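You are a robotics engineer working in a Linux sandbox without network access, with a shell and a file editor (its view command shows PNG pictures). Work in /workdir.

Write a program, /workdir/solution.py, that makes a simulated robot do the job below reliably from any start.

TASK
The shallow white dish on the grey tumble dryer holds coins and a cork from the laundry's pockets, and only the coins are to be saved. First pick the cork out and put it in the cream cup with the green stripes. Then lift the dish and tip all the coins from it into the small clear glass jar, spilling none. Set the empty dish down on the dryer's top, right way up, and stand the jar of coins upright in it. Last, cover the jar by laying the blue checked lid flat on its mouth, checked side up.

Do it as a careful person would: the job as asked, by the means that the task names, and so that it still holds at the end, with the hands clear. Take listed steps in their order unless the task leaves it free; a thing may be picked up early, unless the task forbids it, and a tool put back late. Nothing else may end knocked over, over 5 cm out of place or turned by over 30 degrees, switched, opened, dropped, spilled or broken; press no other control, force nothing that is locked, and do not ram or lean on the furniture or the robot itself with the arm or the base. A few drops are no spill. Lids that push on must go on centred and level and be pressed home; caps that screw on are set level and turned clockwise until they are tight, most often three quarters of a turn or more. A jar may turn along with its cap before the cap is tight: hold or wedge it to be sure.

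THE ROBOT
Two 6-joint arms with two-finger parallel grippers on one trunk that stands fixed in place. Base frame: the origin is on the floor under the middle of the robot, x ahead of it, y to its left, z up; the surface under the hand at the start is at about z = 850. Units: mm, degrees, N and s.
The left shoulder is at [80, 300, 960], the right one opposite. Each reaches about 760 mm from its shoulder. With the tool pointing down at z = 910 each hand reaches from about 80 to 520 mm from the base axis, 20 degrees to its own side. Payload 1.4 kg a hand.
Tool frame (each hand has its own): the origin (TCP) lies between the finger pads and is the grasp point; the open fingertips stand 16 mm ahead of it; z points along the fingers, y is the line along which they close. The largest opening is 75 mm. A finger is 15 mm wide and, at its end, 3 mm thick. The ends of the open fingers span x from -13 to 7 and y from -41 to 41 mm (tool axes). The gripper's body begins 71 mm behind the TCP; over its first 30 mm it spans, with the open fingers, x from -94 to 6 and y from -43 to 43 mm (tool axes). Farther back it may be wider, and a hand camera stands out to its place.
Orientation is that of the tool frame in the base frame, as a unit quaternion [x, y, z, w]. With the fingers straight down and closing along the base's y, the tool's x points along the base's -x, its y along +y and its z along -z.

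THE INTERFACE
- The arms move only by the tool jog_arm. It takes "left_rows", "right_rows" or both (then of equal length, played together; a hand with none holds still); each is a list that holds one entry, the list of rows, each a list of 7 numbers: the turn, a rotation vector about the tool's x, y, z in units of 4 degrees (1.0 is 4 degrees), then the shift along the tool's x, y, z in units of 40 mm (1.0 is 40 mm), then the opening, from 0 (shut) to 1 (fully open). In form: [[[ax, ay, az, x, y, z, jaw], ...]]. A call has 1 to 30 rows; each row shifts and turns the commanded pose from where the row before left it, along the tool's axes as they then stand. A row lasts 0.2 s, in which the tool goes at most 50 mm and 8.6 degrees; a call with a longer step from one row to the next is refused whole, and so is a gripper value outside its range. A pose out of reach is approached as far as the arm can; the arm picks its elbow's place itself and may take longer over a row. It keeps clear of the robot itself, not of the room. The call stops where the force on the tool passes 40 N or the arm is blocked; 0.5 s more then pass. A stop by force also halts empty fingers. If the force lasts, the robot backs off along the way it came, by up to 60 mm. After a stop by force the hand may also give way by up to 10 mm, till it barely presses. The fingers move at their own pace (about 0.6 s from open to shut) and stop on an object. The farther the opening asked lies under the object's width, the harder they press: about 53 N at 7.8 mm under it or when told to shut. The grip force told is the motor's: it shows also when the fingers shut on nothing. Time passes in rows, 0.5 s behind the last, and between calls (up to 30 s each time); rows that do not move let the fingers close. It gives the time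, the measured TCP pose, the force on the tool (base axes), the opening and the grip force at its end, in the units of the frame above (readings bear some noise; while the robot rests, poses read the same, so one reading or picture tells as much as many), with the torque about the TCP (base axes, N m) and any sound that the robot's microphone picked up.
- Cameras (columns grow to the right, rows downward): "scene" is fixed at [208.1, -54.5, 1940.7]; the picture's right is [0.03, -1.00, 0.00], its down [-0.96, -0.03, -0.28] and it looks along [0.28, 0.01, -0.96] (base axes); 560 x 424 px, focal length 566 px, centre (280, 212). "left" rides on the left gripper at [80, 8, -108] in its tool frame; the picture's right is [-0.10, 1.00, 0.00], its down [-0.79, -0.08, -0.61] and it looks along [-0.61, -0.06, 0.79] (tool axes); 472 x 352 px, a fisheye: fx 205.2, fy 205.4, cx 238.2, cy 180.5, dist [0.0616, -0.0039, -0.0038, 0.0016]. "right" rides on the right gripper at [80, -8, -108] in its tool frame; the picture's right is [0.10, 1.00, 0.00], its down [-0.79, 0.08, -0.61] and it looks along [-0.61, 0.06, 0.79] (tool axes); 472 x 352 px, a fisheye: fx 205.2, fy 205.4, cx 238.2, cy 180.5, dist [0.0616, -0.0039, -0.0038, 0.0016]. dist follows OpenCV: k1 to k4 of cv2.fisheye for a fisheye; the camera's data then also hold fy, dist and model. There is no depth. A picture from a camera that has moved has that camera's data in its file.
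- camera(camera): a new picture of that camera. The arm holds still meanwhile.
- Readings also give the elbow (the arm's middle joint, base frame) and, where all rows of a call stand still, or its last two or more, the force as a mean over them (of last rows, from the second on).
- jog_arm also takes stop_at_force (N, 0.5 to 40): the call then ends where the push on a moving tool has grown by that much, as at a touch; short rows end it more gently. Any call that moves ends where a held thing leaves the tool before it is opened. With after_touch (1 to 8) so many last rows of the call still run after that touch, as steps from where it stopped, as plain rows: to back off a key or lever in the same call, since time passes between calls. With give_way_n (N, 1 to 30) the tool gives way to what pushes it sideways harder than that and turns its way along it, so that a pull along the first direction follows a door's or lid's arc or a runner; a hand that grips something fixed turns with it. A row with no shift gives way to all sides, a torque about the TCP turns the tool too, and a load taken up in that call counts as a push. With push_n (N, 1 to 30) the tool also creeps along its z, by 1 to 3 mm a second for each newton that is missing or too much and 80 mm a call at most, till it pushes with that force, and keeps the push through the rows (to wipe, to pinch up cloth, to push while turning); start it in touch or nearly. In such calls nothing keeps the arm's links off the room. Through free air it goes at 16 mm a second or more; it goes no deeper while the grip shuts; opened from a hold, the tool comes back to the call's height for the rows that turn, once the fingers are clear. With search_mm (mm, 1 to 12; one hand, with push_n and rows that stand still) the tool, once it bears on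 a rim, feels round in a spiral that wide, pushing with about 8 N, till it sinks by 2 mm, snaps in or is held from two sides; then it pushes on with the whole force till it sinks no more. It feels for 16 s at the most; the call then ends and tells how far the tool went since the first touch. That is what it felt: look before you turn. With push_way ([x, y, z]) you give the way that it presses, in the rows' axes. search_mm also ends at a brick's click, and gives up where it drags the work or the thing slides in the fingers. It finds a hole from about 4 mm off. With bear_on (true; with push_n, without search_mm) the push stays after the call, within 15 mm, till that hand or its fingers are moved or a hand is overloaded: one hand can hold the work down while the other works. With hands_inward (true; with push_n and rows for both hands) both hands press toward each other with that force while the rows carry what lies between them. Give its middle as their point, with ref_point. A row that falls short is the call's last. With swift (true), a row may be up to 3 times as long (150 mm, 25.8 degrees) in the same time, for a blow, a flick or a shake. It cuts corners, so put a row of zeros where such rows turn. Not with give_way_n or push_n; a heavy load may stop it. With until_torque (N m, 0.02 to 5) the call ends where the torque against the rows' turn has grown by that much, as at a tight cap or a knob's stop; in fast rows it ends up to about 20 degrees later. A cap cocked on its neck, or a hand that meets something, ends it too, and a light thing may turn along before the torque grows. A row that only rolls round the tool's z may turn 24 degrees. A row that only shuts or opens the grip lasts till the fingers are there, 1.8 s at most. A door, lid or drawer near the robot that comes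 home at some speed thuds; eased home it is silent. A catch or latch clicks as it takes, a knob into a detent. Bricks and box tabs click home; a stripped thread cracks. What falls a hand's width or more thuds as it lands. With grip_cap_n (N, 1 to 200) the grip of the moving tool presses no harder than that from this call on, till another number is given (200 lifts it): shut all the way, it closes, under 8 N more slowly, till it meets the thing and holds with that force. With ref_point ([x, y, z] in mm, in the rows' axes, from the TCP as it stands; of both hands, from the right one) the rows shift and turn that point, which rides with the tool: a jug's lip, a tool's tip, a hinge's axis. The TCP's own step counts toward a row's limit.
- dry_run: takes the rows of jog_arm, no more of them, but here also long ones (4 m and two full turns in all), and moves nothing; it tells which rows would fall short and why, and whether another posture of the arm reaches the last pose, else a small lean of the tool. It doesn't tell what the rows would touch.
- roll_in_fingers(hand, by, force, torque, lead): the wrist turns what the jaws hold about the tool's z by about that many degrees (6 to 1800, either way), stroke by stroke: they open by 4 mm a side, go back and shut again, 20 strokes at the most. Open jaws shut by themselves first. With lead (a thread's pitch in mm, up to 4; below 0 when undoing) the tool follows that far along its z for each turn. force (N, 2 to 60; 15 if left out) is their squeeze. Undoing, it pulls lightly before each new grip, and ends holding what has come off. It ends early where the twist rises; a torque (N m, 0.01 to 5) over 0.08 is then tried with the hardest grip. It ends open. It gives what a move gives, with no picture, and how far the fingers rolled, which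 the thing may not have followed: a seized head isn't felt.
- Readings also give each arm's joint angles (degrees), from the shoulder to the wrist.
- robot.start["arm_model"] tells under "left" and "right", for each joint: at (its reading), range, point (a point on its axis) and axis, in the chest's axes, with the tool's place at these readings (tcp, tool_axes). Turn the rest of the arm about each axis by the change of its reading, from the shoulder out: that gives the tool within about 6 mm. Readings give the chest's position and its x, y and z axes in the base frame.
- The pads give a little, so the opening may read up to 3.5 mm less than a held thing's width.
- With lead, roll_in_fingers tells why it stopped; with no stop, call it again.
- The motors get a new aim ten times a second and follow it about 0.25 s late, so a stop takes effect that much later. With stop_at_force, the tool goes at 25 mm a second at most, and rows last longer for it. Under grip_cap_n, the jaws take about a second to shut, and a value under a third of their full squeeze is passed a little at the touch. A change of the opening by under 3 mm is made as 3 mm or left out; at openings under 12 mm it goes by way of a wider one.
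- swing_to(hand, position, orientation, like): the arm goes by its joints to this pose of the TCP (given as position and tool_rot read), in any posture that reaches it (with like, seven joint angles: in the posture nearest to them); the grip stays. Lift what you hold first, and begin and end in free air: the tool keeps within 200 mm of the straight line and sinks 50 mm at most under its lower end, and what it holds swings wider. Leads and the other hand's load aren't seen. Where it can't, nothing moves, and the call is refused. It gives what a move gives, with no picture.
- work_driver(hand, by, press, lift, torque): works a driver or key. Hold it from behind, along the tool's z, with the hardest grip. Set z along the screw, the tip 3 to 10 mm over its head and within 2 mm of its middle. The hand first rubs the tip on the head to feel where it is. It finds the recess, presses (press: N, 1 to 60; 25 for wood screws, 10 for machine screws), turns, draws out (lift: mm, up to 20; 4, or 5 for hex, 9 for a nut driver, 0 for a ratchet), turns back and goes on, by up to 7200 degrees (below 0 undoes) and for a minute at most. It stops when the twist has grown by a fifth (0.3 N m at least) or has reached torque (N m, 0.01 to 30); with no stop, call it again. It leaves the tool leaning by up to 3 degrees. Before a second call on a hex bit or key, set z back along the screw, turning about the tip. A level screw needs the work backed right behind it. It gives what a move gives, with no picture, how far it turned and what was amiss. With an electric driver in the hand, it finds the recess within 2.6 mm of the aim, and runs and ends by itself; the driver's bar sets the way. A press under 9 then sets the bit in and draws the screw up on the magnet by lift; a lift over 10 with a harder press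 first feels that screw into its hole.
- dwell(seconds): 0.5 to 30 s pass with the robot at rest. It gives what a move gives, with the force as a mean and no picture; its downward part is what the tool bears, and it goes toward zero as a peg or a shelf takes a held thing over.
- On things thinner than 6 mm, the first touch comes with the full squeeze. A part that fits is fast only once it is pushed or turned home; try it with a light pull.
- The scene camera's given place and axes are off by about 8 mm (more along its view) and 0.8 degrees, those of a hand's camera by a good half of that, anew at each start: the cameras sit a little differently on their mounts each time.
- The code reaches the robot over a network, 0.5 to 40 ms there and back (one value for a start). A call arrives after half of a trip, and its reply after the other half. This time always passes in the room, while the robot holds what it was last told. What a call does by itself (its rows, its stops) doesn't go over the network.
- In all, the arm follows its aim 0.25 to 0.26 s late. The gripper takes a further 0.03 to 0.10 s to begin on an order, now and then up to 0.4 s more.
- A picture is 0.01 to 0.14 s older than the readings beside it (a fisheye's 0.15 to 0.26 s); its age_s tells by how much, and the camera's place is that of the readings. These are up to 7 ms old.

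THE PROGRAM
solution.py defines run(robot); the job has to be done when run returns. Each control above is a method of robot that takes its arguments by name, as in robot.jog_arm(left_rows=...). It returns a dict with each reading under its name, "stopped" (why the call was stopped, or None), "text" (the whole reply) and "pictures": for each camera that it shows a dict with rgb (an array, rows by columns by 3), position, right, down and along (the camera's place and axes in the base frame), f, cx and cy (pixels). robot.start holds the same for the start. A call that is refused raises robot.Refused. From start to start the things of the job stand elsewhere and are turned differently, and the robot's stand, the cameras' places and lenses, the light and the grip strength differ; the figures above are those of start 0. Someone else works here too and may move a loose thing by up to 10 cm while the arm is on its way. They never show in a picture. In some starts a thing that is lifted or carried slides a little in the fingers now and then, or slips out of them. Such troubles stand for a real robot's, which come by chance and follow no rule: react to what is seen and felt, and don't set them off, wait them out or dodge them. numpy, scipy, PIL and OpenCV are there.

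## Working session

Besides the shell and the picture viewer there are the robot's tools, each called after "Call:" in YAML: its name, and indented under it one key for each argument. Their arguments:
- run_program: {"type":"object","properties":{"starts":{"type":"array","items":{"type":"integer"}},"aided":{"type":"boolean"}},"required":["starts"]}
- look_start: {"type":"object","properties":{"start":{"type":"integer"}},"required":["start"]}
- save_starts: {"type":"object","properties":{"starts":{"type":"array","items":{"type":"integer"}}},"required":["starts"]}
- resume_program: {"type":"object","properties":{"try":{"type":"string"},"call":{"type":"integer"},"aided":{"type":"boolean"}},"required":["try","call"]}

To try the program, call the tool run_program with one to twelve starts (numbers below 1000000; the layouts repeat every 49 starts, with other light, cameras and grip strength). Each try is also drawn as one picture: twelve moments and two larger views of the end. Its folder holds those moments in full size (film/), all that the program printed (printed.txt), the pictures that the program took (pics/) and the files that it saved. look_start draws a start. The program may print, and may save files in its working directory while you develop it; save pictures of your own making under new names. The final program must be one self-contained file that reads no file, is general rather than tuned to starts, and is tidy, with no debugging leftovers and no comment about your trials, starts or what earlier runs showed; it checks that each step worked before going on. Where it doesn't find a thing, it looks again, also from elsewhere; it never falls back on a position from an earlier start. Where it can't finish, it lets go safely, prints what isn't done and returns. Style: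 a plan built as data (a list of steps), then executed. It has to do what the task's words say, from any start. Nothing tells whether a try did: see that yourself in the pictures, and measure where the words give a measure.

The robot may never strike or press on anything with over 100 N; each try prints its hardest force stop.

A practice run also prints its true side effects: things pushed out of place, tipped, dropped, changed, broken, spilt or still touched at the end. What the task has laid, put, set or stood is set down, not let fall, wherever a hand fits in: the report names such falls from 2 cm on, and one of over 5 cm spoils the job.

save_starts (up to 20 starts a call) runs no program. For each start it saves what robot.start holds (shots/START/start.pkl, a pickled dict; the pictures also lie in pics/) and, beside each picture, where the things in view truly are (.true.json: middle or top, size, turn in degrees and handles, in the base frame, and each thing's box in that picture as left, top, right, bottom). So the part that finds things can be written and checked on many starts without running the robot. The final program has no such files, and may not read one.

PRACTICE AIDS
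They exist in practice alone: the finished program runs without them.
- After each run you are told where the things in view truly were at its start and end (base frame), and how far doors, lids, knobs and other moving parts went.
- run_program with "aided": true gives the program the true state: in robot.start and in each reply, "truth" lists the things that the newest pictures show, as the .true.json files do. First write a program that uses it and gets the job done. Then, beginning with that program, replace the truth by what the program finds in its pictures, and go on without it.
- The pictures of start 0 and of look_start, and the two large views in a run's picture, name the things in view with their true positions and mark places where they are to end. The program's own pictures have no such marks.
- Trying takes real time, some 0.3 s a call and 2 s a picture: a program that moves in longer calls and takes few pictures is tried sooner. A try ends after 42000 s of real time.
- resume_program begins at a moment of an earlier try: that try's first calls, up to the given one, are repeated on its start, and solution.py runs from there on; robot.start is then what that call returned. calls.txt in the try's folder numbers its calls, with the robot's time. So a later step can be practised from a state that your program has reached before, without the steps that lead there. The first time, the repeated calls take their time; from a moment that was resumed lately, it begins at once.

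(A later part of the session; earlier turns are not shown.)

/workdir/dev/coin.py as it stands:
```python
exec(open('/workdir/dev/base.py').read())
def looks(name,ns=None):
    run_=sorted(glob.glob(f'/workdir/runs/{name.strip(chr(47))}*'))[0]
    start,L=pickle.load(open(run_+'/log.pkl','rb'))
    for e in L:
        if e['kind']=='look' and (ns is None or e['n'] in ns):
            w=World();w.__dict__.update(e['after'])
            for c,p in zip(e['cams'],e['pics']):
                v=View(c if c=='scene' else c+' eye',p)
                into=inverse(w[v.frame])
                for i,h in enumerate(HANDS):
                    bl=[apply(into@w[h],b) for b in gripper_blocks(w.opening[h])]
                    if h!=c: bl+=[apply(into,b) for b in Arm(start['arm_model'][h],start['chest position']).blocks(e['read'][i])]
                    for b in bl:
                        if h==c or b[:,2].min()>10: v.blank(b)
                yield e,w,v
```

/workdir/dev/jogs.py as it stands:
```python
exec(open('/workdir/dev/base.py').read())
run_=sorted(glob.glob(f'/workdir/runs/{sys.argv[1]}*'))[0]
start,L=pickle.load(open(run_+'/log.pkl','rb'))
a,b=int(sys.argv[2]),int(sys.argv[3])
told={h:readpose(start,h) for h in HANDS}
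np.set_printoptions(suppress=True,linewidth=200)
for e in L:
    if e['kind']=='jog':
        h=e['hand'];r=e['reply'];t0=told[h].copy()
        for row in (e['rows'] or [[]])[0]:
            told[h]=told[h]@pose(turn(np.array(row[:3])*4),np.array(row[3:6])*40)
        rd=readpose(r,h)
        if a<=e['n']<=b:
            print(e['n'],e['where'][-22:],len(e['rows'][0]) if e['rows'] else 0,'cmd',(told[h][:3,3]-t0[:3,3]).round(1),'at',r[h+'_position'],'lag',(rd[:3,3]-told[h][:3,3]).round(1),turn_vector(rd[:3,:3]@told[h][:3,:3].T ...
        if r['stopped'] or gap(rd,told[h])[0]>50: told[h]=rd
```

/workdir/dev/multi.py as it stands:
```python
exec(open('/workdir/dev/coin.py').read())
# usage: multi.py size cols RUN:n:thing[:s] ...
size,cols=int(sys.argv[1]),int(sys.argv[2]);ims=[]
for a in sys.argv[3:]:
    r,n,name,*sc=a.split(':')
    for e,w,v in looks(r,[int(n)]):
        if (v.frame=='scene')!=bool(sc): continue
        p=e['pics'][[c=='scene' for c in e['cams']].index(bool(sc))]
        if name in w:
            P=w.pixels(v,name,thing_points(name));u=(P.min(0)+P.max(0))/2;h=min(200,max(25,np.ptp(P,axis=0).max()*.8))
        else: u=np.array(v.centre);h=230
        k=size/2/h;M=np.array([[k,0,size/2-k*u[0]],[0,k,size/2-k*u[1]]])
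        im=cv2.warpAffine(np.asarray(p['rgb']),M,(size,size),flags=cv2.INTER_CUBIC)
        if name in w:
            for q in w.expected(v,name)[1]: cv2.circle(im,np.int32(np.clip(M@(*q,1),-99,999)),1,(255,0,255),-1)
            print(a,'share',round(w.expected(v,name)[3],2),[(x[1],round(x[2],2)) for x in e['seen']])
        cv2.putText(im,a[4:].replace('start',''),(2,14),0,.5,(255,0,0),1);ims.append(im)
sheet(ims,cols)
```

```bash
cd /workdir && cut -c1-190 runs/020_start23/trace.txt | head -14; python3 dev/jogs.py 020_start23 17 66 j | grep -v rest | cut -c1-200; python3 dev/multi.py 300 4 020_start23:19:cork 020_start23:33:cork 020_start23:42:cork 020_start23:55:cork >/dev/null; grep -E '^#2[345]' runs/020_start15/trace.txt | cut -c1-200
```

```text
#16 17.1s get_ready>survey>take_stock 
#17 17.1s move_cork>survey>take_stock s:dish1.00 s:cup1.00 s:lid1.00 s:cork1.00 s:jar0.97 cork[-14   2  -1] dish[-14   2  -1] jar[-17   1   0] lid[-19   1   0]
#20 53.1s move_cork>take>pick_up r:dish0.98 r:cup0.65 r:lid1.00 r:cork1.00 r:jar0.57 | dp [-21.4   3.9  14. ] dr [-1.  -4.4  0.5] w 48.1 cork[-7  2 -1] dish[-7  1 -1] jar[-11   0   0] lid[-1
#21 53.1s move_cork>take>pick_up>take_stock s:cup1.00 s:lid1.00 s:jar0.97 cork[-7  2 -1] dish[-7  1 -1] jar[-11   0   0] lid[-14   1   0]
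#31 63.3s move_cork>take>pick_up>home_in r:cork1.00 r:jar0.42 r:cup0.52 r:lid0.62 | dp [-29.    0.6   9.7] dr [-1.8 -5.   0.1] w 48.1 cork[-7  2 -1] dish[-7  1 -1] jar[-11  -1   0] lid[-15  
#46 75.8s move_cork>take>pick_up>home_in r:cup0.52 r:lid0.91 r:cork0.83 r:jar0.62 | dp [-31.4  -1.1  10.1] dr [-1.  -4.8  0.6] w 48.1 cork[-6  1 -1] dish[-7  1 -1] jar[-11   0   0] lid[-15  
#56 82.8s move_cork>take>pick_up>home_in r:cup0.49 r:lid0.61 r:cork0.92 r:jar0.60 | dp [-33.1  -1.9   9.8] dr [-1.  -4.9  0.8] w 48.1 cork[-6  2 -2] dish[-7  1 -1] jar[-12   0   0] lid[-15  
#59 84.7s move_cork>take>pick_up>home_in r:cup0.48 r:lid1.00 r:cork0.97 r:jar0.65 | dp [-35.1  -3.3   9.5] dr [-1.1 -4.8  0.8] w 48.1 cork[-5  2 -2] dish[-7  1 -1] jar[-11   0   0] lid[-14  
  !! setback #60 move_cork>take>pick_up: ('the fingers missed the cork',)
Setback: the fingers missed the cork.
  !! #63 recover>move ['stopped in row 10 (right hand): the arm was blocked (hand on something outside); the commanded pose is now the measured one']
  !! setback #63 recover>move: ('stopped in row 10 (right hand): the arm was blocked (hand on something outside); the commanded pose is now the measured one',)
Setback: stopped in row 10 (right hand): the arm was blocked (hand on something outside); the commanded pose is now the measured one.
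#68 100.8s move_cork>survey>take_stock s:cup1.00 s:lid1.00 s:jar0.97 cork[-4 -2 -2] dish[-6  0 -1] jar[-12   0   0] lid[-15   1   0]
18 rk>take>pick_up>travel 22 cmd [374.2 462.6 -53.6] at [683.6, -50.0, 948.2] lag [-2.4 -0.1  3.2] [ 0.1  0.3 -0. ] F [-6. -2. -1.] w 48.1 [22. 57. 45. 21. 90.  0.]
22 up>home_in>settle>move 11 cmd [ 27.2 -12.4 -52.4] at [708.2, -61.1, 882.6] lag [-5.   1.2 -9.9] [-0.3  1.9  0.1] F [3. 2. 1.] w 48.1 [20. 73. 25. 28. 90. -1.]
26 up>home_in>settle>move 3 cmd [ 0.9  4.6 31.1] at [713.6, -58.2, 918.6] lag [-0.6 -0.5 -5. ] [-0.   0.6 -0. ] F [ 5.  2. -2.] w 48.1 [20. 70. 26. 27. 90. -1.]
29 up>home_in>settle>move 4 cmd [ -4.9  -0.1 -38.7] at [711.5, -58.4, 897.3] lag [ 2.2 -0.6 12.4] [ 0.5 -1.5 -0.1] F [-12.  -4.   1.] w 48.1 [20. 71. 28. 25. 90. -1.]
32 up>home_in>settle>move 1 cmd [-4.7  1.4  2.2] at [706.8, -59.0, 888.1] lag [ 2.2 -2.5  1. ] [ 0.4 -0.4  0. ] F [ 3.  2. -0.] w 48.1 [21. 72. 26. 28. 91. -0.]
34 up>home_in>settle>move 2 cmd [ 2.9  1.2 26.4] at [708.2, -57.8, 911.5] lag [ 0.7 -2.5 -2. ] [ 0.2  0.3 -0.1] F [ 5.  2. -1.] w 48.1 [21. 70. 27. 28. 91. -1.]
37 up>home_in>settle>move 8 cmd [ -6.3  -3.2 -59.5] at [707.9, -57.2, 869.4] lag [ 6.8  1.2 15.4] [ 1.1 -2.7 -0. ] F [2. 1. 1.] w 47.8 [21. 73. 28. 26. 91. -0.]
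40 up>home_in>settle>move 2 cmd [-0.5 -1.2 14.3] at [704.7, -59.8, 870.9] lag [ 4.1 -0.1  2.6] [ 0.5 -1.4 -0.1] F [-1. -1. -1.] w 48.1 [21. 73. 28. 27. 91. -0.]
43 up>home_in>settle>move 2 cmd [ 0.3  0.5 -0.1] at [701.3, -60.9, 867.6] lag [ 0.4 -1.7 -0.6] [ 0.  -0.1 -0.2] F [-11.  -4.   1.] w 48.1 [21. 73. 27. 28. 91. -0.]
47 up>home_in>settle>move 1 cmd [4.  3.6 4.3] at [706.0, -56.6, 875.9] lag [ 1.1 -1.   3.5] [ 0.6 -0.7 -0.6] F [-2. -1. -1.] w 48.1 [21. 72. 30. 25. 90. -1.]
50 up>home_in>settle>move 2 cmd [-2.4 -2.3 -5.6] at [703.3, -57.8, 870.9] lag [0.7 0.1 4.1] [ 0.5 -0.5 -0. ] F [10.  4. -1.] w 48.1 [21. 73. 27. 28. 90. -1.]
53 up>home_in>settle>move 1 cmd [2.1 0.2 4.2] at [703.8, -57.6, 871.4] lag [-0.8  0.1  0.4] [ 0.3 -0.1  0.1] F [ 2.  1. -0.] w 48.1 [21. 72. 28. 26. 90. -1.]
57 up>home_in>settle>move 2 cmd [ 1.7 -0.3  5.3] at [706.7, -57.9, 874.7] lag [ 0.4  0.1 -1.6] [0.2 0.1 0.1] F [11.  4.  0.] w 48.1 [21. 74. 25. 28. 91. -1.]
60 cork>take>pick_up>shut 7 cmd [0. 0. 0.] at [706.8, -58.5, 877.0] lag [ 0.5 -0.5  0.7] [ 0.3 -0.2  0.1] F [-10.  -4.  -1.] w 0.0 [21. 73. 27. 27. 91. -1.]
61 recover 5 cmd [0. 0. 0.] at [706.9, -58.4, 877.1] lag [ 0.6 -0.4  0.8] [ 0.3 -0.2  0.1] F [-10.  -4.  -1.] w 0.0 [21. 73. 27. 27. 91. -1.]
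62 recover>open 4 cmd [0. 0. 0.] at [704.6, -59.1, 866.9] lag [-1.7 -1.1 -9.4] [-0.2  1.2  0.1] F [ 8.  4. -1.] w 11.9 [21. 75. 23. 30. 91. -1.]
63 recover>move 10 cmd [-23.3  -9.4  12.1] at [704.9, -60.2, 924.1] lag [21.8  7.3 35.7] [ 3.4 -8.3 -0. ] F [-10.  -4.  -3.] w 11.9 [21. 59. 49. 11. 91. -1.]
64 recover 5 cmd [0. 0. 0.] at [705.6, -60.2, 928.8] lag [0.7 0.  4.7] [ 0.1 -0.1 -0.1] F [-7. -3. -2.] w 11.9 [21. 59. 48. 12. 91. -1.]
65 recover>open 4 cmd [0. 0. 0.] at [705.5, -59.7, 929.1] lag [0.6 0.5 5. ] [-0.  -0.1 -0.2] F [-7. -3. -2.] w 24.1 [21. 59. 48. 12. 91. -1.]
66 recover>move 9 cmd [ 0.7  0.3 56.4] at [706.0, -59.3, 975.6] lag [ 0.4  0.6 -4.9] [-0.3  0.8 -0. ] F [ 8.  3. -1.] w 24.1 [21. 55. 48. 12. 91. -1.]
#23 30.2s move_cork>take>pick_up>home_in r:dish1.00 r:cup1.00 r:lid0.96 r:cork1.00 r:jar0.71 | dp [ -2.2 -21.3  -2. ] dr [-0.8  0.3  3.9] w 47.9 cork[  0 -17  -1] dish[  0 -17  -1] jar[  2 -15   0] li
#230 252.4s stack>take>pick_up>home_in r:lid0.94 | dp [ -0.9 -16.8  -5.9] dr [-0.5  0.8  3.1] w 74.9 dish[ -1 -13   0] jar[ -3 -10   0] lid[  2 -10  -1]
#236 259.0s stack>take>pick_up r:cup0.62 r:lid0.98 | dp [ -0.3 -17.4  -6.8] dr [-0.8  0.6  3.1] w 64.8 dish[ -1 -13   0] jar[ -3 -10   0] lid[  4 -10  -1]t1/1
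#240 264.3s stack>stand>put_down r:dish1.00 s:cup0.98 r:lid1.00 r:jar0.64 | dp [ -4.1 -11.3  -2.2] dr [-0.7  1.   2.6] w 64.8 dish[ -2 -12   0] jar[ -2 -12   0] lid[  2 -11  -1]t1/1
#241 264.3s stack>stand>put_down>take_stock s:cup0.98 dish[ -2 -12   0] jar[ -2 -12   0] lid[  2 -11  -1]t1/1
#244 266.6s stack>stand>put_down>home_in r:dish0.98 r:lid1.00 r:jar0.62 | dp [ -4.2 -11.7  -2.2] dr [-0.7  0.9  2.6] w 64.8 dish[ -2 -12   0] jar[ -2 -12   0] lid[  2 -11  -2]t1/1
#247 269.1s stack>stand>put_down r:dish1.00 r:cup0.55 r:lid0.98 r:jar0.68 | dp [ -4.1 -12.2  -2.1] dr [-0.6  0.8  2.8] w 64.8 dish[ -2 -12   0] jar[ -2 -12   0] lid[  2 -11  -2]t0/0
#253 275.2s stack>stand>put_down r:dish1.00 r:cup0.79 r:lid0.90 r:jar0.79 | dp [ -3.8 -11.6  -1.7] dr [-0.6  0.8  2.8] w 74.9 dish[ -1 -12   0] jar[ -1 -11   0] lid[  1 -11   0]
#256 279.6s stacked>survey>take_stock s:dish1.00 s:cup0.98 s:lid1.00 dish[ -1 -12   0] jar[ -1 -12   0] lid[  1 -12   0]Traceback (most recent call last):
  File "/workdir/dev/multi.py", line 18, in <module>
    sheet(ims,cols)
    ~~~~~^^^^^^^^^^
  File "<string>", line 24, in sheet
ValueError: max() iterable argument is empty
```

```bash
cd /workdir && ls dev runs | head -100 && cat dev/p1_*.py dev/p6_*.py dev/p7_*.py
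```

```text
dev:
base.py
cal.py
coin.py
edit.py
fing.py
fric.py
fric2.py
held.py
jl.py
jogs.py
kin.py
multi.py
ov.py
p1_geom.py
p2_view.py
p3_shapes.py
p4_world.py
p5_search.py
p6_arm.py
p7_plan.py
p8_job.py
p9_steps.py
pics.py
pour.py
replay.py
replay2.py
resume.py
rows.py
shape_ba.py
t_coin.py
t_lid.py
t_loose.py
t_plan.py
t_pour.py
t_scene.py
tr.py
z_log.py

runs:
003_start4
004_start4
005_start4
005_start6
006_start4
007_start4
008_start4
009_start4
010_start4
011_start4
012_start4
013_start1
013_start2
013_start26
013_start6
014_start4
015_start1
016_start0
016_start2
016_start26
016_start3
016_start5
016_start7
017_start5
018_start10
018_start11
018_start12
018_start13
018_start8
018_start9
019_start11
020_start12
020_start14
020_start15
020_start16
020_start17
020_start18
020_start23
import itertools
import math
from collections import Counter, namedtuple
from functools import lru_cache, partial

import cv2
import numpy as np
from scipy import ndimage
from scipy.spatial.transform import Rotation

TOP = 850.0
TOP_DEPTH = 550.0
HANDS = ('left', 'right')
OPEN = 75.0
UP = np.array([0.0, 0.0, 1.0])


# ---------------------------------------------------------------- poses

def turn(vector):
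    """Rotation matrix of a rotation vector in degrees."""
    return cv2.Rodrigues(np.radians(np.asarray(vector, float)))[0]


def turn_vector(matrix):
    return Rotation.from_matrix(matrix).as_rotvec(degrees=True)


def pose(axes=np.eye(3), at=(0, 0, 0)):
    result = np.eye(4)
    result[:3, :3], result[:3, 3] = axes, at
    return result


def inverse(frame):
    return pose(frame[:3, :3].T, -frame[:3, :3].T @ frame[:3, 3])


def apply(frame, points):
    return np.asarray(points, float) @ frame[:3, :3].T + frame[:3, 3]


def shifted(frame, by):
    return pose(frame[:3, :3], frame[:3, 3] + by)


def unit(vectors):
    vectors = np.asarray(vectors, float)
    return vectors / (np.linalg.norm(vectors, axis=-1, keepdims=True) + 1e-12)


def level(yaw):
    """The level unit vector with this heading."""
    return np.array([np.cos(np.radians(yaw)), np.sin(np.radians(yaw)), 0.0])


def heading(vector):
    return np.degrees(np.arctan2(vector[1], vector[0]))


def lean(frame):
    """Angle between a frame's z axis and the vertical."""
    return np.degrees(np.arccos(np.clip(frame[2, 2], -1, 1)))


def aim(yaw, pitch, roll=0.0):
    """Tool axes with the fingers pitched below the level; at no roll the camera hangs beneath."""
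    return turn([0, 0, yaw]) @ turn([0, 90 + pitch, 0]) @ turn([0, 0, roll])


def gap(a, b):
    """Distance and angle between two poses."""
    cosine = (np.sum(a[:3, :3] * b[:3, :3]) - 1) / 2
    return np.linalg.norm(a[:3, 3] - b[:3, 3]), np.degrees(np.arccos(np.clip(cosine, -1, 1)))


def between(a, b, mm, degrees):
    """Evenly spaced poses after a up to b, no step longer than told."""
    distance, angle = gap(a, b)
    count = int(max(1, np.ceil(distance / mm), np.ceil(angle / degrees)))
    spin, shift = turn_vector(a[:3, :3].T @ b[:3, :3]), b[:3, 3] - a[:3, 3]
    return [pose(a[:3, :3] @ turn(spin * k / count), a[:3, 3] + shift * k / count)
            for k in range(1, count + 1)]


def circle(radius, z, count=48):
    angle = np.arange(count) * 2 * np.pi / count
    return np.c_[radius * np.cos(angle), radius * np.sin(angle), np.full(count, float(z))]


# ---------------------------------------------------------------- arms

# Degrees by which friction keeps each moving joint behind its aim.
FRICTION_LAG = np.array([0.15, 0.72, 0.36, 0.2, 0.25, 0.2])
LEAST_BEND = 12.5           # a straighter elbow sways and misreads forces
SPARE = 3.0                 # degrees kept from a joint's end in planning
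HELD_WIDTH = {'cork': (13, 27), 'dish': (4, 16), 'jar': (42, 58), 'lid': (52, 69)}


class Setback(Exception):
    """Something did not go as meant; the step has to look again and start over."""


class Arm:
    """Kinematics of one arm: a swivel, three parallel hinges, a sideways wrist and a roll."""

    def __init__(self, model, chest):
        points = np.array(model['point']) + chest
        reading, axes = np.delete(model['at'], 2), np.array(model['tool_axes'])
        self.limits = np.delete(model['range'], 2, axis=0)
        self.base, self.shoulder_z = points[0] * (1, 1, 0), points[1, 2]
        self.shoulder_out = np.linalg.norm((points[1] - points[0])[:2])
        upper, fore = points[3] - points[1], points[4] - points[3]
        wrist = points[6] + axes[2] * ((points[5] - points[6]) @ axes[2])
        self.upper, self.fore, self.neck = map(np.linalg.norm, (upper, fore, wrist - points[4]))
        self.wrist = axes @ (wrist - model['tcp'] - chest)
        self.straight = reading[2] - np.degrees(np.arccos(unit(upper) @ unit(fore)))
        self.stretch = (self.upper + self.fore) * math.cos(math.radians(LEAST_BEND / 2))

    def bearing(self, point):
        return heading(point - self.base)

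    def solve(self, tool):
        """Joint angles for a tool pose (elbow up, stretched toward it if it is too far), and the reach left."""
        x, y, z = apply(tool, self.wrist) - self.base
        swivel = math.atan2(y, x)
        cos, sin = math.cos(swivel), math.sin(swivel)
        ahead, aside = tool[0, :3] * cos + tool[1, :3] * sin, tool[1, :3] * cos - tool[0, :3] * sin
        pitch = math.atan2(-tool[2, 2], ahead[2])
        out = math.hypot(x, y) - self.shoulder_out - self.neck * math.cos(pitch)
        up = z - self.shoulder_z + self.neck * math.sin(pitch)
        span = min(math.hypot(out, up), self.stretch)
        bend = math.acos(max(-1.0, (span ** 2 - self.upper ** 2 - self.fore ** 2) / (2 * self.upper * self.fore)))
        rise = math.atan2(up, out) + math.atan2(self.fore * math.sin(bend), self.upper + self.fore * math.cos(bend))
        angles = (swivel, -rise, bend, pitch + rise - bend, math.asin(aside[2]), math.atan2(aside[0], aside[1]))
        return np.degrees(angles) + (0, 90, self.straight, -self.straight, 90, 0), self.stretch - math.hypot(out, up)

    def joints(self, tool):
        return self.solve(tool)[0]

    def skeleton(self, joints):
        """The places of the shoulder, elbow, nod joint and wrist, and the tool's axes."""
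        swivel, sink, bend, nod, aside, roll = joints - (0, 90, self.straight, -self.straight, 90, 0)
        plane, places = turn([0, 0, swivel]), [np.array([self.shoulder_out, 0, self.shoulder_z])]
        for length, pitch in zip((self.upper, self.fore, self.neck), np.cumsum((sink, bend, nod))):
            places.append(places[-1] + length * turn([0, pitch, 0])[:, 0])
        axes = plane @ turn([0, 90 + sink + bend + nod, 0]) @ turn([-aside, 0, 0]) @ turn([0, 0, roll])
        return apply(pose(plane, self.base), places), axes

    def tool(self, joints):
        places, axes = self.skeleton(joints)
        return pose(axes, places[-1] - axes @ self.wrist)

    def nearest(self, tool):
        """This pose, or one as near to it as the joints allow."""
        return self.tool(np.clip(self.joints(tool), *self.limits.T))

    def blocks(self, tool):
        """Convex blocks that enclose the links and the camera's stalk."""
        cube = np.array(list(itertools.product((-1, 1), repeat=3)))
        places = [*self.skeleton(self.joints(tool))[0], apply(tool, (-44, 0, -120))]
        links = [(a, b, 36) for a, b in zip(places, places[1:])]
        links.append((*apply(tool, [(0, 0, -116), (88, 0, -116)]), 14))
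        return [np.vstack([a + size * cube, b + size * cube]) for a, b, size in links]

    def ease(self, tool):
        """The least leeway, counted like degrees, to a joint's end, to full stretch and to the other arm."""
        joints, reach_left = self.solve(tool)
        apart = math.hypot(tool[0, 3] - self.base[0], tool[1, 3] + self.base[1])
        return min((joints - self.limits[:, 0]).min(), (self.limits[:, 1] - joints).min(),
                   SPARE + reach_left / (4 if reach_left > 0 else 1), (apart - 215) / 5)


class Hand:
    """One gripper. Its methods take true poses and allow for how the readings and the motors are off."""

    def __init__(self, name, robot, world):
        self.name, self.robot, self.world = name, robot, world
        self.arm = Arm(robot.start['arm_model'][name], robot.start['chest position'])
        self.read = self.told = self.last_seen = self.reading(robot.start)
        self.jaw, self.load, self.ways = OPEN, None, np.zeros(6)
        world.put(name, self.read, HAND_SPREAD)

    def reading(self, reply):
        return pose(Rotation.from_quat(reply[self.name + '_tool_rot']).as_matrix(), reply[self.name + '_position'])

    @property
    def tool(self):
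        return self.world[self.name]

    @property
    def width(self):
        return self.world.opening[self.name]

    def grips(self, name):
        return HELD_WIDTH[name][0] < self.width < HELD_WIDTH[name][1]

    def as_read(self, tool):
        """What the readings will be when the hand is truly at this pose."""
        return pose(tool[:3, :3] @ self.tool[:3, :3].T @ self.read[:3, :3],
                    tool[:3, 3] + self.read[:3, 3] - self.tool[:3, 3])

    def as_true(self, read):
        return pose(read[:3, :3] @ self.read[:3, :3].T @ self.tool[:3, :3],
                    read[:3, 3] + self.tool[:3, 3] - self.read[:3, 3])

    def ease(self, tool):
        return self.arm.ease(self.as_read(tool))

    def sweep(self, first, last, pace):
        """Poses from one to another as the joints go evenly."""
        ends = [self.arm.joints(self.as_read(end)) for end in (first, last)]
        for count in itertools.count(len(between(first, last, pace, pace / 5))):
            path = [self.as_true(self.arm.tool(joints)) for joints in np.linspace(*ends, count + 1)]
            if all(np.all(np.array(gap(a, b)) < (1.3 * pace, pace / 4)) for a, b in zip(path, path[1:])):
                return path[1:]

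    def play(self, aims, **options):
        """Send the motors through these aims, one row each."""
        for first in range(0, len(aims), 30):
            rows, before = [], self.told
            for target in aims[first:first + 30]:
                step = inverse(self.told) @ target
                rows.append([*map(float, turn_vector(step[:3, :3]) / 4), *map(float, step[:3, 3] / 40),
                             float(self.jaw / OPEN)])
                self.told = pose(Rotation.from_matrix(target[:3, :3]).as_matrix(), target[:3, 3])
            try:
                reply = self.robot.jog_arm(**{self.name + '_rows': [rows]}, **options)
            except self.robot.Refused as refusal:
                self.told = before
                raise Setback(str(refusal)) from refusal
            read = self.reading(reply)
            true = self.as_true(read)
            self.world.local[self.name] = pose(Rotation.from_matrix(true[:3, :3]).as_matrix(), true[:3, 3])
            self.read, self.world.opening[self.name] = read, reply[self.name + '_grip_width']
            if self.load and not self.jaw and not self.grips(self.load):
                self.told = read
                raise Setback(f'the {self.load} slipped out of the fingers')
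            if reply['stopped'] or 'out of reach' in reply['text'] or gap(read, self.told)[0] > 50:
                self.told = read
                raise Setback(reply['stopped'] or f'the {self.name} arm fell short')

    def leading(self, joints):
        """The aim that brings the joints here against friction, given the ways they last went."""
        return self.arm.tool(joints + FRICTION_LAG * self.ways)

    def follow(self, path, sag=1.0):
        """Go through true poses; sag is how much of the arm's present sag is expected at the end."""
        joints, aims = self.arm.joints(self.read), [self.told]
        shift = self.told[:3, 3] - self.leading(joints)[:3, 3]
        spin = turn_vector(self.told[:3, :3] @ self.leading(joints)[:3, :3].T)
        for tool, share in zip(path, np.linspace(1, sag, len(path) + 1)[1:]):
            before, joints = joints, self.arm.joints(self.as_read(tool))
            self.ways = np.clip(self.ways + (joints - before) / 0.25, -1, 1)
            elbow_pace = 2 + gap(self.arm.tool(before), self.arm.tool(joints))[0] / 5
            for step in np.linspace(before, joints, 2 + int(abs(joints[2] - before[2]) / elbow_pace))[1:]:
                lead = self.leading(step)
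                lead = self.arm.nearest(pose(turn(spin * share) @ lead[:3, :3], lead[:3, 3] + shift * share))
                aims += between(aims[-1], lead, 48, 8.4)
        self.play(aims[1:])
        self.rest()

    def rest(self):
        """Hold still until the arm has stopped swaying."""
        for _ in range(4):
            before = self.read
            self.play([self.told])
            if gap(before, self.read)[0] < 1.5:
                return

    def move(self, goal, pace=8.0, sag=1.0):
        self.follow(between(self.tool, goal, pace, pace / 3), sag)

    def error(self, goal):
        """How far the hand is from a pose, in mm; height, which the joints hold worst, counts less."""
        miss = goal[:3, 3] - self.tool[:3, 3]
        return max(np.linalg.norm(miss[:2]), abs(miss[2]) / 1.7, gap(self.tool, goal)[1])

    def settle(self, goal, within=1.5, rounds=3):
        """Move to a near pose and work off what the soft joints leave over."""
        for gain in (1.0, 0.8, 0.6, 0.6)[:rounds]:
            if self.error(goal) > within:
                spin = turn_vector(goal[:3, :3] @ self.tool[:3, :3].T)
                shift = goal[:3, 3] - self.tool[:3, 3]
                self.move(pose(turn(gain * spin) @ self.tool[:3, :3], self.tool[:3, 3] + gain * shift), 6)

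    def open(self, width):
        self.jaw = min(width, OPEN)
        self.play([self.told] * 4)

    def shut(self, force):
        self.jaw = 0.0
        self.play([self.told] * 7, grip_cap_n=force)


# ---------------------------------------------------------------- choosing poses

WALL_SLOPE = 43.0           # of the dish
FULL_TILT = 122.0           # a coin may catch at the foot of the dish's wall until well past the vertical
TILTS = (52, 59, 66, 74, 82, 88, 93, 98, 104, 110, 116, FULL_TILT, 126, 130, 133, 136, 139, 143, 147)
SEAT = 24.0                 # how far from the dish's axis a coin lies when it has slid to the wall
PITCHES = (75, 68, 61, 55, 50, 45, 41, 38, 35, 32, 29, 26, 23)
OPENING = {'cork': 48.0, 'dish': 25.0, 'jar': OPEN, 'lid': OPEN}
GRIP_FORCE = {'cork': 25, 'dish': 200, 'jar': 30, 'lid': 20}

# A hand and the pose its tool takes, counted from the foot of the thing.
Grip = namedtuple('Grip', 'hand tool')
# The lip's bearing in the dish's frame, the heading in which the coins run out, how far that heading
# swings round the jar until the dish is vertical, and the side of the hand (1 is left) that the lip is on.
Pour = namedtuple('Pour', 'lip heading swing side')


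@lru_cache(maxsize=None)
def hand_points(opening):
    """Points all over the gripper, the wrist and the camera, in the tool frame."""
    pairs = [pair for block in gripper_blocks(opening) if len(block) == 8
             for pair in ((block[i], block[i | bit]) for i in range(8) for bit in (1, 2, 4) if not i & bit)]
    pairs.append((np.array([0, 0, -116]), np.array([88, 0, -116])))
    lines = [np.linspace(a, b, 2 + int(np.linalg.norm(b - a) / 10)) for a, b in pairs]
    wrist = [circle(36, z, 12) + (-44, 0, 0) for z in (-120, -150, -180, -205)]
    camera = [(88 + x, y, -116 + z) for x, z in ((13, 0), (-13, 0), (0, 13), (0, -13)) for y in (-18, 0, 18)]
    return np.unique(np.vstack([*lines, *wrist, camera]).round(1), axis=0)


@lru_cache(maxsize=None)
def thing_points(name):
    heights = np.linspace(0, HEIGHT[name], 5)
    return np.vstack([circle(np.interp(z, *PROFILE[name].T[::-1]), z, 20) for z in heights])


def clearance(points, things, handle=True):
    """Least distance from points to some things; the cup's handle may point any way."""
    least = np.inf
    for name, frame in things.items():
        local = apply(inverse(frame), points)
        z = local[:, 2]
        beside = np.hypot(local[:, 0], local[:, 1]) - np.interp(z, *PROFILE[name].T[::-1])
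        above = z - HEIGHT[name] - (2.5 if name == 'cup' else 1.0)
        if name == 'dish' or (name == 'cup' and not handle):
            distance = np.hypot(0.85 * (beside + 2), np.maximum(above + 2, 0)) - 2
            distance = np.where(beside < 0, np.minimum(distance, z - FLOOR + 3), distance)
        else:
            beside = beside - (25 if name == 'cup' else 0)
            distance = np.where((beside > 0) & (above > 0), np.hypot(beside, above), np.maximum(beside, above))
        least = min(least, distance.min())
    return least


def without(things, *names):
    return {name: frame for name, frame in things.items() if name not in names}


def headroom(tool, opening):
    """Height over the top of all of the hand but its fingertips."""
    points = hand_points(opening)
    return apply(tool, points[points[:, 2] < -20])[:, 2].min() - TOP


def lifted(hand, tool, by):
    """A pose so much higher: straight above, or where the arm cannot, swung up from the shoulder."""
    straight, joints = shifted(tool, by * UP), hand.arm.joints(hand.as_read(tool))
    if hand.ease(straight) > min(SPARE + 1.5, hand.ease(tool)):
        return straight
    joints[1] -= np.degrees(by / (np.linalg.norm((tool[:3, 3] - hand.arm.base)[:2]) - hand.arm.shoulder_out))
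    return hand.as_true(hand.arm.tool(joints))


def unease(ease):
    return np.interp(ease, (SPARE, SPARE + 1.5, 9), (35, 15, 0))


def awkwardness(hand, tool, opening, things):
    """A cost that grows as a pose comes near the arm's limits, the top or other things."""
    ease = hand.ease(tool)
    if ease < SPARE:
        return np.inf
    room = min(clearance(apply(tool, hand_points(opening)), things), 2 * headroom(tool, opening))
    return np.inf if room < 3 else unease(ease) + max(0, 16 - room) * 1.5


def grips(hand, name, frame):
    """Ways for a hand to take a thing from above, each with a cost."""
    bearing = hand.arm.bearing(frame[:3, 3])
    if name == 'cork' and lean(frame) > 45:
        for pitch, way in itertools.product((90, 80, 70, 60, 50, 42), (1, -1)):
            axes = aim(heading(way * frame[:3, 2]), pitch)
            point = frame[:3, 2] * (HEIGHT[name] / 2 - 6 * way)
            yield abs(pitch - 65) / 10, Grip(hand, pose(axes, point - axes @ (2, 0, 9)))
        return
    for pitch, swerve in itertools.product(PITCHES, (0, -20, 20, -40, 40, -65, 65)):
        axes, cost = aim(bearing + swerve, pitch), abs(pitch - 66) / 5 + abs(swerve) / 8
        if name == 'cork':
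            yield cost, Grip(hand, pose(axes, 29 * UP - axes @ (-1, 0, 7)))
        elif name == 'jar':
            yield cost, Grip(hand, pose(axes, 44 * UP - axes @ (-3, 0, 1)))
        else:
            for short in (0, 4, 8):
                corner = 1.5 * UP - (short + max(0, pitch - 45) / 8) * level(bearing + swerve)
                yield cost + 1.5 * short, Grip(hand, pose(axes, corner - axes @ (7, 0, 16)))


def workable_grips(hands, name, things):
    """The grips that are in reach and clear of the other things, cheapest first."""
    found = [(cost + awkwardness(hand, shifted(grip.tool, things[name][:3, 3]), OPENING[name],
                                 without(things, name)), grip)
             for hand in hands for cost, grip in grips(hand, name, things[name])]
    return sorted((item for item in found if item[0] < np.inf), key=lambda item: item[0])


def cheapest(options):
    """The (cost, choice) with the least cost; the choice is None if nothing is possible."""
    cost, choice = min(options, key=lambda item: item[0], default=(np.inf, None))
    return cost, choice if cost < np.inf else None


def upright(held, yaw, foot):
    """The tool pose, heading this way, that has a held thing stand upright with its foot here."""
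    ahead = held[2, :3] if abs(held[2, 2]) < 0.85 else held[2, :3] - held[0, :3]
    return pose(turn([0, 0, yaw - heading(ahead)]), foot) @ inverse(held)


def set_down_heading(hand, name, held, foot, things):
    """The cost and heading of the best way to stand a held thing with its foot here."""
    bearing = hand.arm.bearing(foot)
    return cheapest((abs(swerve) / 8 + awkwardness(hand, upright(held, bearing + swerve, foot), OPENING[name],
                                                   things), bearing + swerve)
                    for swerve in (0, -20, 20, -40, 40))


def transfer(hands, name, things, foot, onto=()):
    """The cost and grip of the best way to bring a thing upright to this foot."""
    best = np.inf, None
    for cost, grip in workable_grips(hands, name, things):
        if cost < best[0]:
            held = inverse(grip.tool) @ pose(things[name][:3, :3])
            cost += set_down_heading(grip.hand, name, held, foot, without(things, name, *onto))[0]
            best = cheapest([best, (cost, grip)])
    return best


def into_cup(hand, held, things):
    """The cost and tool pose, counted from the cup's foot, that bring a held cork lowest into the cup."""
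    cup, others = {'cup': things['cup']}, without(things, 'cup', 'cork')
    foot = things['cup'][:3, 3]
    bearing, cork = hand.arm.bearing(foot), apply(held, thing_points('cork'))
    best = np.inf, None
    for (swerve, roll), pitch, short in itertools.product(
            ((0, 0), (-30, 0), (30, 0), (0, -35), (0, 35), (0, -60), (0, 60), (0, -85), (0, 85)),
            (*PITCHES, 20, 17, 14, 10, 5), (0, 8, 14, 19, 23, 27)):
        axes = aim(bearing + swerve, pitch, roll)
        lowest = foot - short * level(bearing) - axes @ cork.mean(0) + (FLOOR + 20) * UP
        cost = abs(swerve) / 8 + abs(roll) / 6 + short ** 2 / 45 + lean(pose(axes) @ held) / 10
        for rise in range(int(max(0, 7 - headroom(pose(axes, lowest), 36))), 70, 3):
            tool = pose(axes, lowest + rise * UP)
            ease = hand.ease(tool)
            total = cost + np.interp(rise, (0, 15, 34, 70), (0, 5, 20, 110)) + unease(ease)
            if total > best[0] or ease < SPARE:
                break
            points = apply(tool, hand_points(36))
            room = min(clearance(points, cup, False), headroom(tool, 36), clearance(apply(tool, cork), cup, False) + 3)
            if room > 5 and clearance(points, others) > 7:
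                best = cheapest([best, (total + 2.5 * max(0, 12 - room), shifted(tool, -foot))])
    return best


def lip_point(bearing):
    """The inner edge of the dish's rim, in the dish's frame."""
    return 52.7 * level(bearing) + 24 * UP


def rim_grips(hand, things):
    """Ways to pinch the dish's sloping wall, each with a cost."""
    foot = things['dish'][:3, 3]
    for swerve, roll in itertools.product((0, -20, 20, -40, 40), (90, -90)):
        yaw = hand.arm.bearing(foot) + swerve
        axes = aim(yaw, WALL_SLOPE, roll)
        tool = pose(axes, lip_point(yaw + 180) - axes @ (-2, 0, -2))
        cost = abs(swerve) / 10 + awkwardness(hand, shifted(tool, foot), OPENING['dish'], without(things, 'dish'))
        if cost < np.inf:
            yield cost, Grip(hand, tool)


def pouring(pour, tilt, jar, offset=(0, 0, 0)):
    """The dish's pose at this tilt, with its lip just over the near half of the jar's mouth.

    The offset counts along the way in which the coins run out, to the left of it, and up. Beyond the
    full tilt the dish also spins about a coin that is still caught, which lets the wrist go further.
    """
    spin = pour.side * 1.2 * max(0, tilt - FULL_TILT)
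    way = turn([0, 0, pour.heading + pour.side * pour.swing * min(tilt, 90) / 90 + 0.7 * spin])
    lip = (np.interp(tilt, (110, 150), (-9, -17)), -SEAT * math.sin(math.radians(spin)),
           HEIGHT['jar'] + np.interp(tilt, (0, 43, 65, 90), (34, 14, 10, 9)))
    axes = way @ turn([0, tilt, 0]) @ turn([0, 0, spin - pour.lip])
    return pose(axes, jar + way @ np.add(lip, offset) - axes @ lip_point(pour.lip - spin))


def best_pour(hand, held, things, coins):
    """The cost and choice of the best way to tip a held dish over the jar, toward the coins if it can."""
    jar, others = things['jar'][:3, 3], without(things, 'jar', 'dish')
    ahead, into_tool = heading(held[2, :3]), inverse(held)
    side = np.sign(np.cross(held[2, :3], held[0, :3])[2])
    best = np.inf, None
    for aside, swing, swerve in itertools.product((52, 60, 45, 68, 37), (15, 0, 30, 45), (15, 30, 0, 45, -15, 60)):
        pour = Pour(ahead + side * aside, hand.arm.bearing(jar) + side * (swerve + aside), swing, side)
        slide = np.linalg.norm(coins - SEAT * level(pour.lip))
        cost, worst = abs(swerve) / 15 + swing / 12 + slide / 1.5, 0.0
        for tilt in (FULL_TILT, 0, 70, 95, 45, 20):
            dish = pouring(pour, tilt, jar)
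            worst = max(worst, awkwardness(hand, dish @ into_tool, 6, others))
            if cost + worst >= best[0] or clearance(apply(dish, thing_points('dish')), others) < 6:
                break
        else:
            beyond = [awkwardness(hand, pouring(pour, tilt, jar) @ into_tool, 6, others) for tilt in TILTS[-6:]]
            best = cheapest([best, (cost + worst + 3 * np.isinf(np.cumsum(beyond)).sum(), pour)])
    return best


def free_spots(top, things, radius):
    """Places on the top with room for a thing of this radius, each with a cost for being cramped."""
    inset = radius + 30
    for x, y in itertools.product(*(np.arange(low + inset, high - inset, 25.0) for low, high in zip(*top))):
        spot = np.array([x, y, TOP])
        room = clearance(spot[None] + 22 * UP, things) - radius
        inside = any(np.linalg.norm((frame[:3, 3] - spot)[:2]) < RADIUS[name] for name, frame in things.items())
        if room > 30 and not inside:
            yield max(0, 70 - room) / 4, spot


def plan_cork(hands, things):
    """The cost and grip of the best way to bring the cork straight into the cup."""
    best = np.inf, None
    for hand in hands:
        for cost, grip in workable_grips([hand], 'cork', things)[:8]:
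            if cost < best[0]:
                held = inverse(grip.tool) @ pose(things['cork'][:3, :3])
                best = cheapest([best, (cost + into_cup(hand, held, things)[0], grip)])
    return best


def plan_pour(hands, things, coins):
    """The cost and grip of the best way to lift the dish and tip it over the jar."""
    return cheapest((cost + best_pour(hand, inverse(grip.tool), things, coins)[0], grip)
                    for hand in hands for cost, grip in rim_grips(hand, things))


def plan_halt(hands, top, name, things, onward):
    """The cost, grip and spot for first standing a thing where a hand can better take it on."""
    spots = sorted(free_spots(top, without(things, name), RADIUS[name]),
                   key=lambda item: item[0] + np.linalg.norm(item[1][:2] - (450, 0)) / 15)
    best = np.inf, None
    for tried, (cost, spot) in enumerate(spots[:60:3]):
        if best[1] and tried > 3:
            break
        effort, grip = transfer(hands, name, things, spot)
        if cost + effort < best[0]:
            best = cheapest([best, (cost + effort + onward({**things, name: pose(at=spot)})[0], (grip, spot))])
    return best
```

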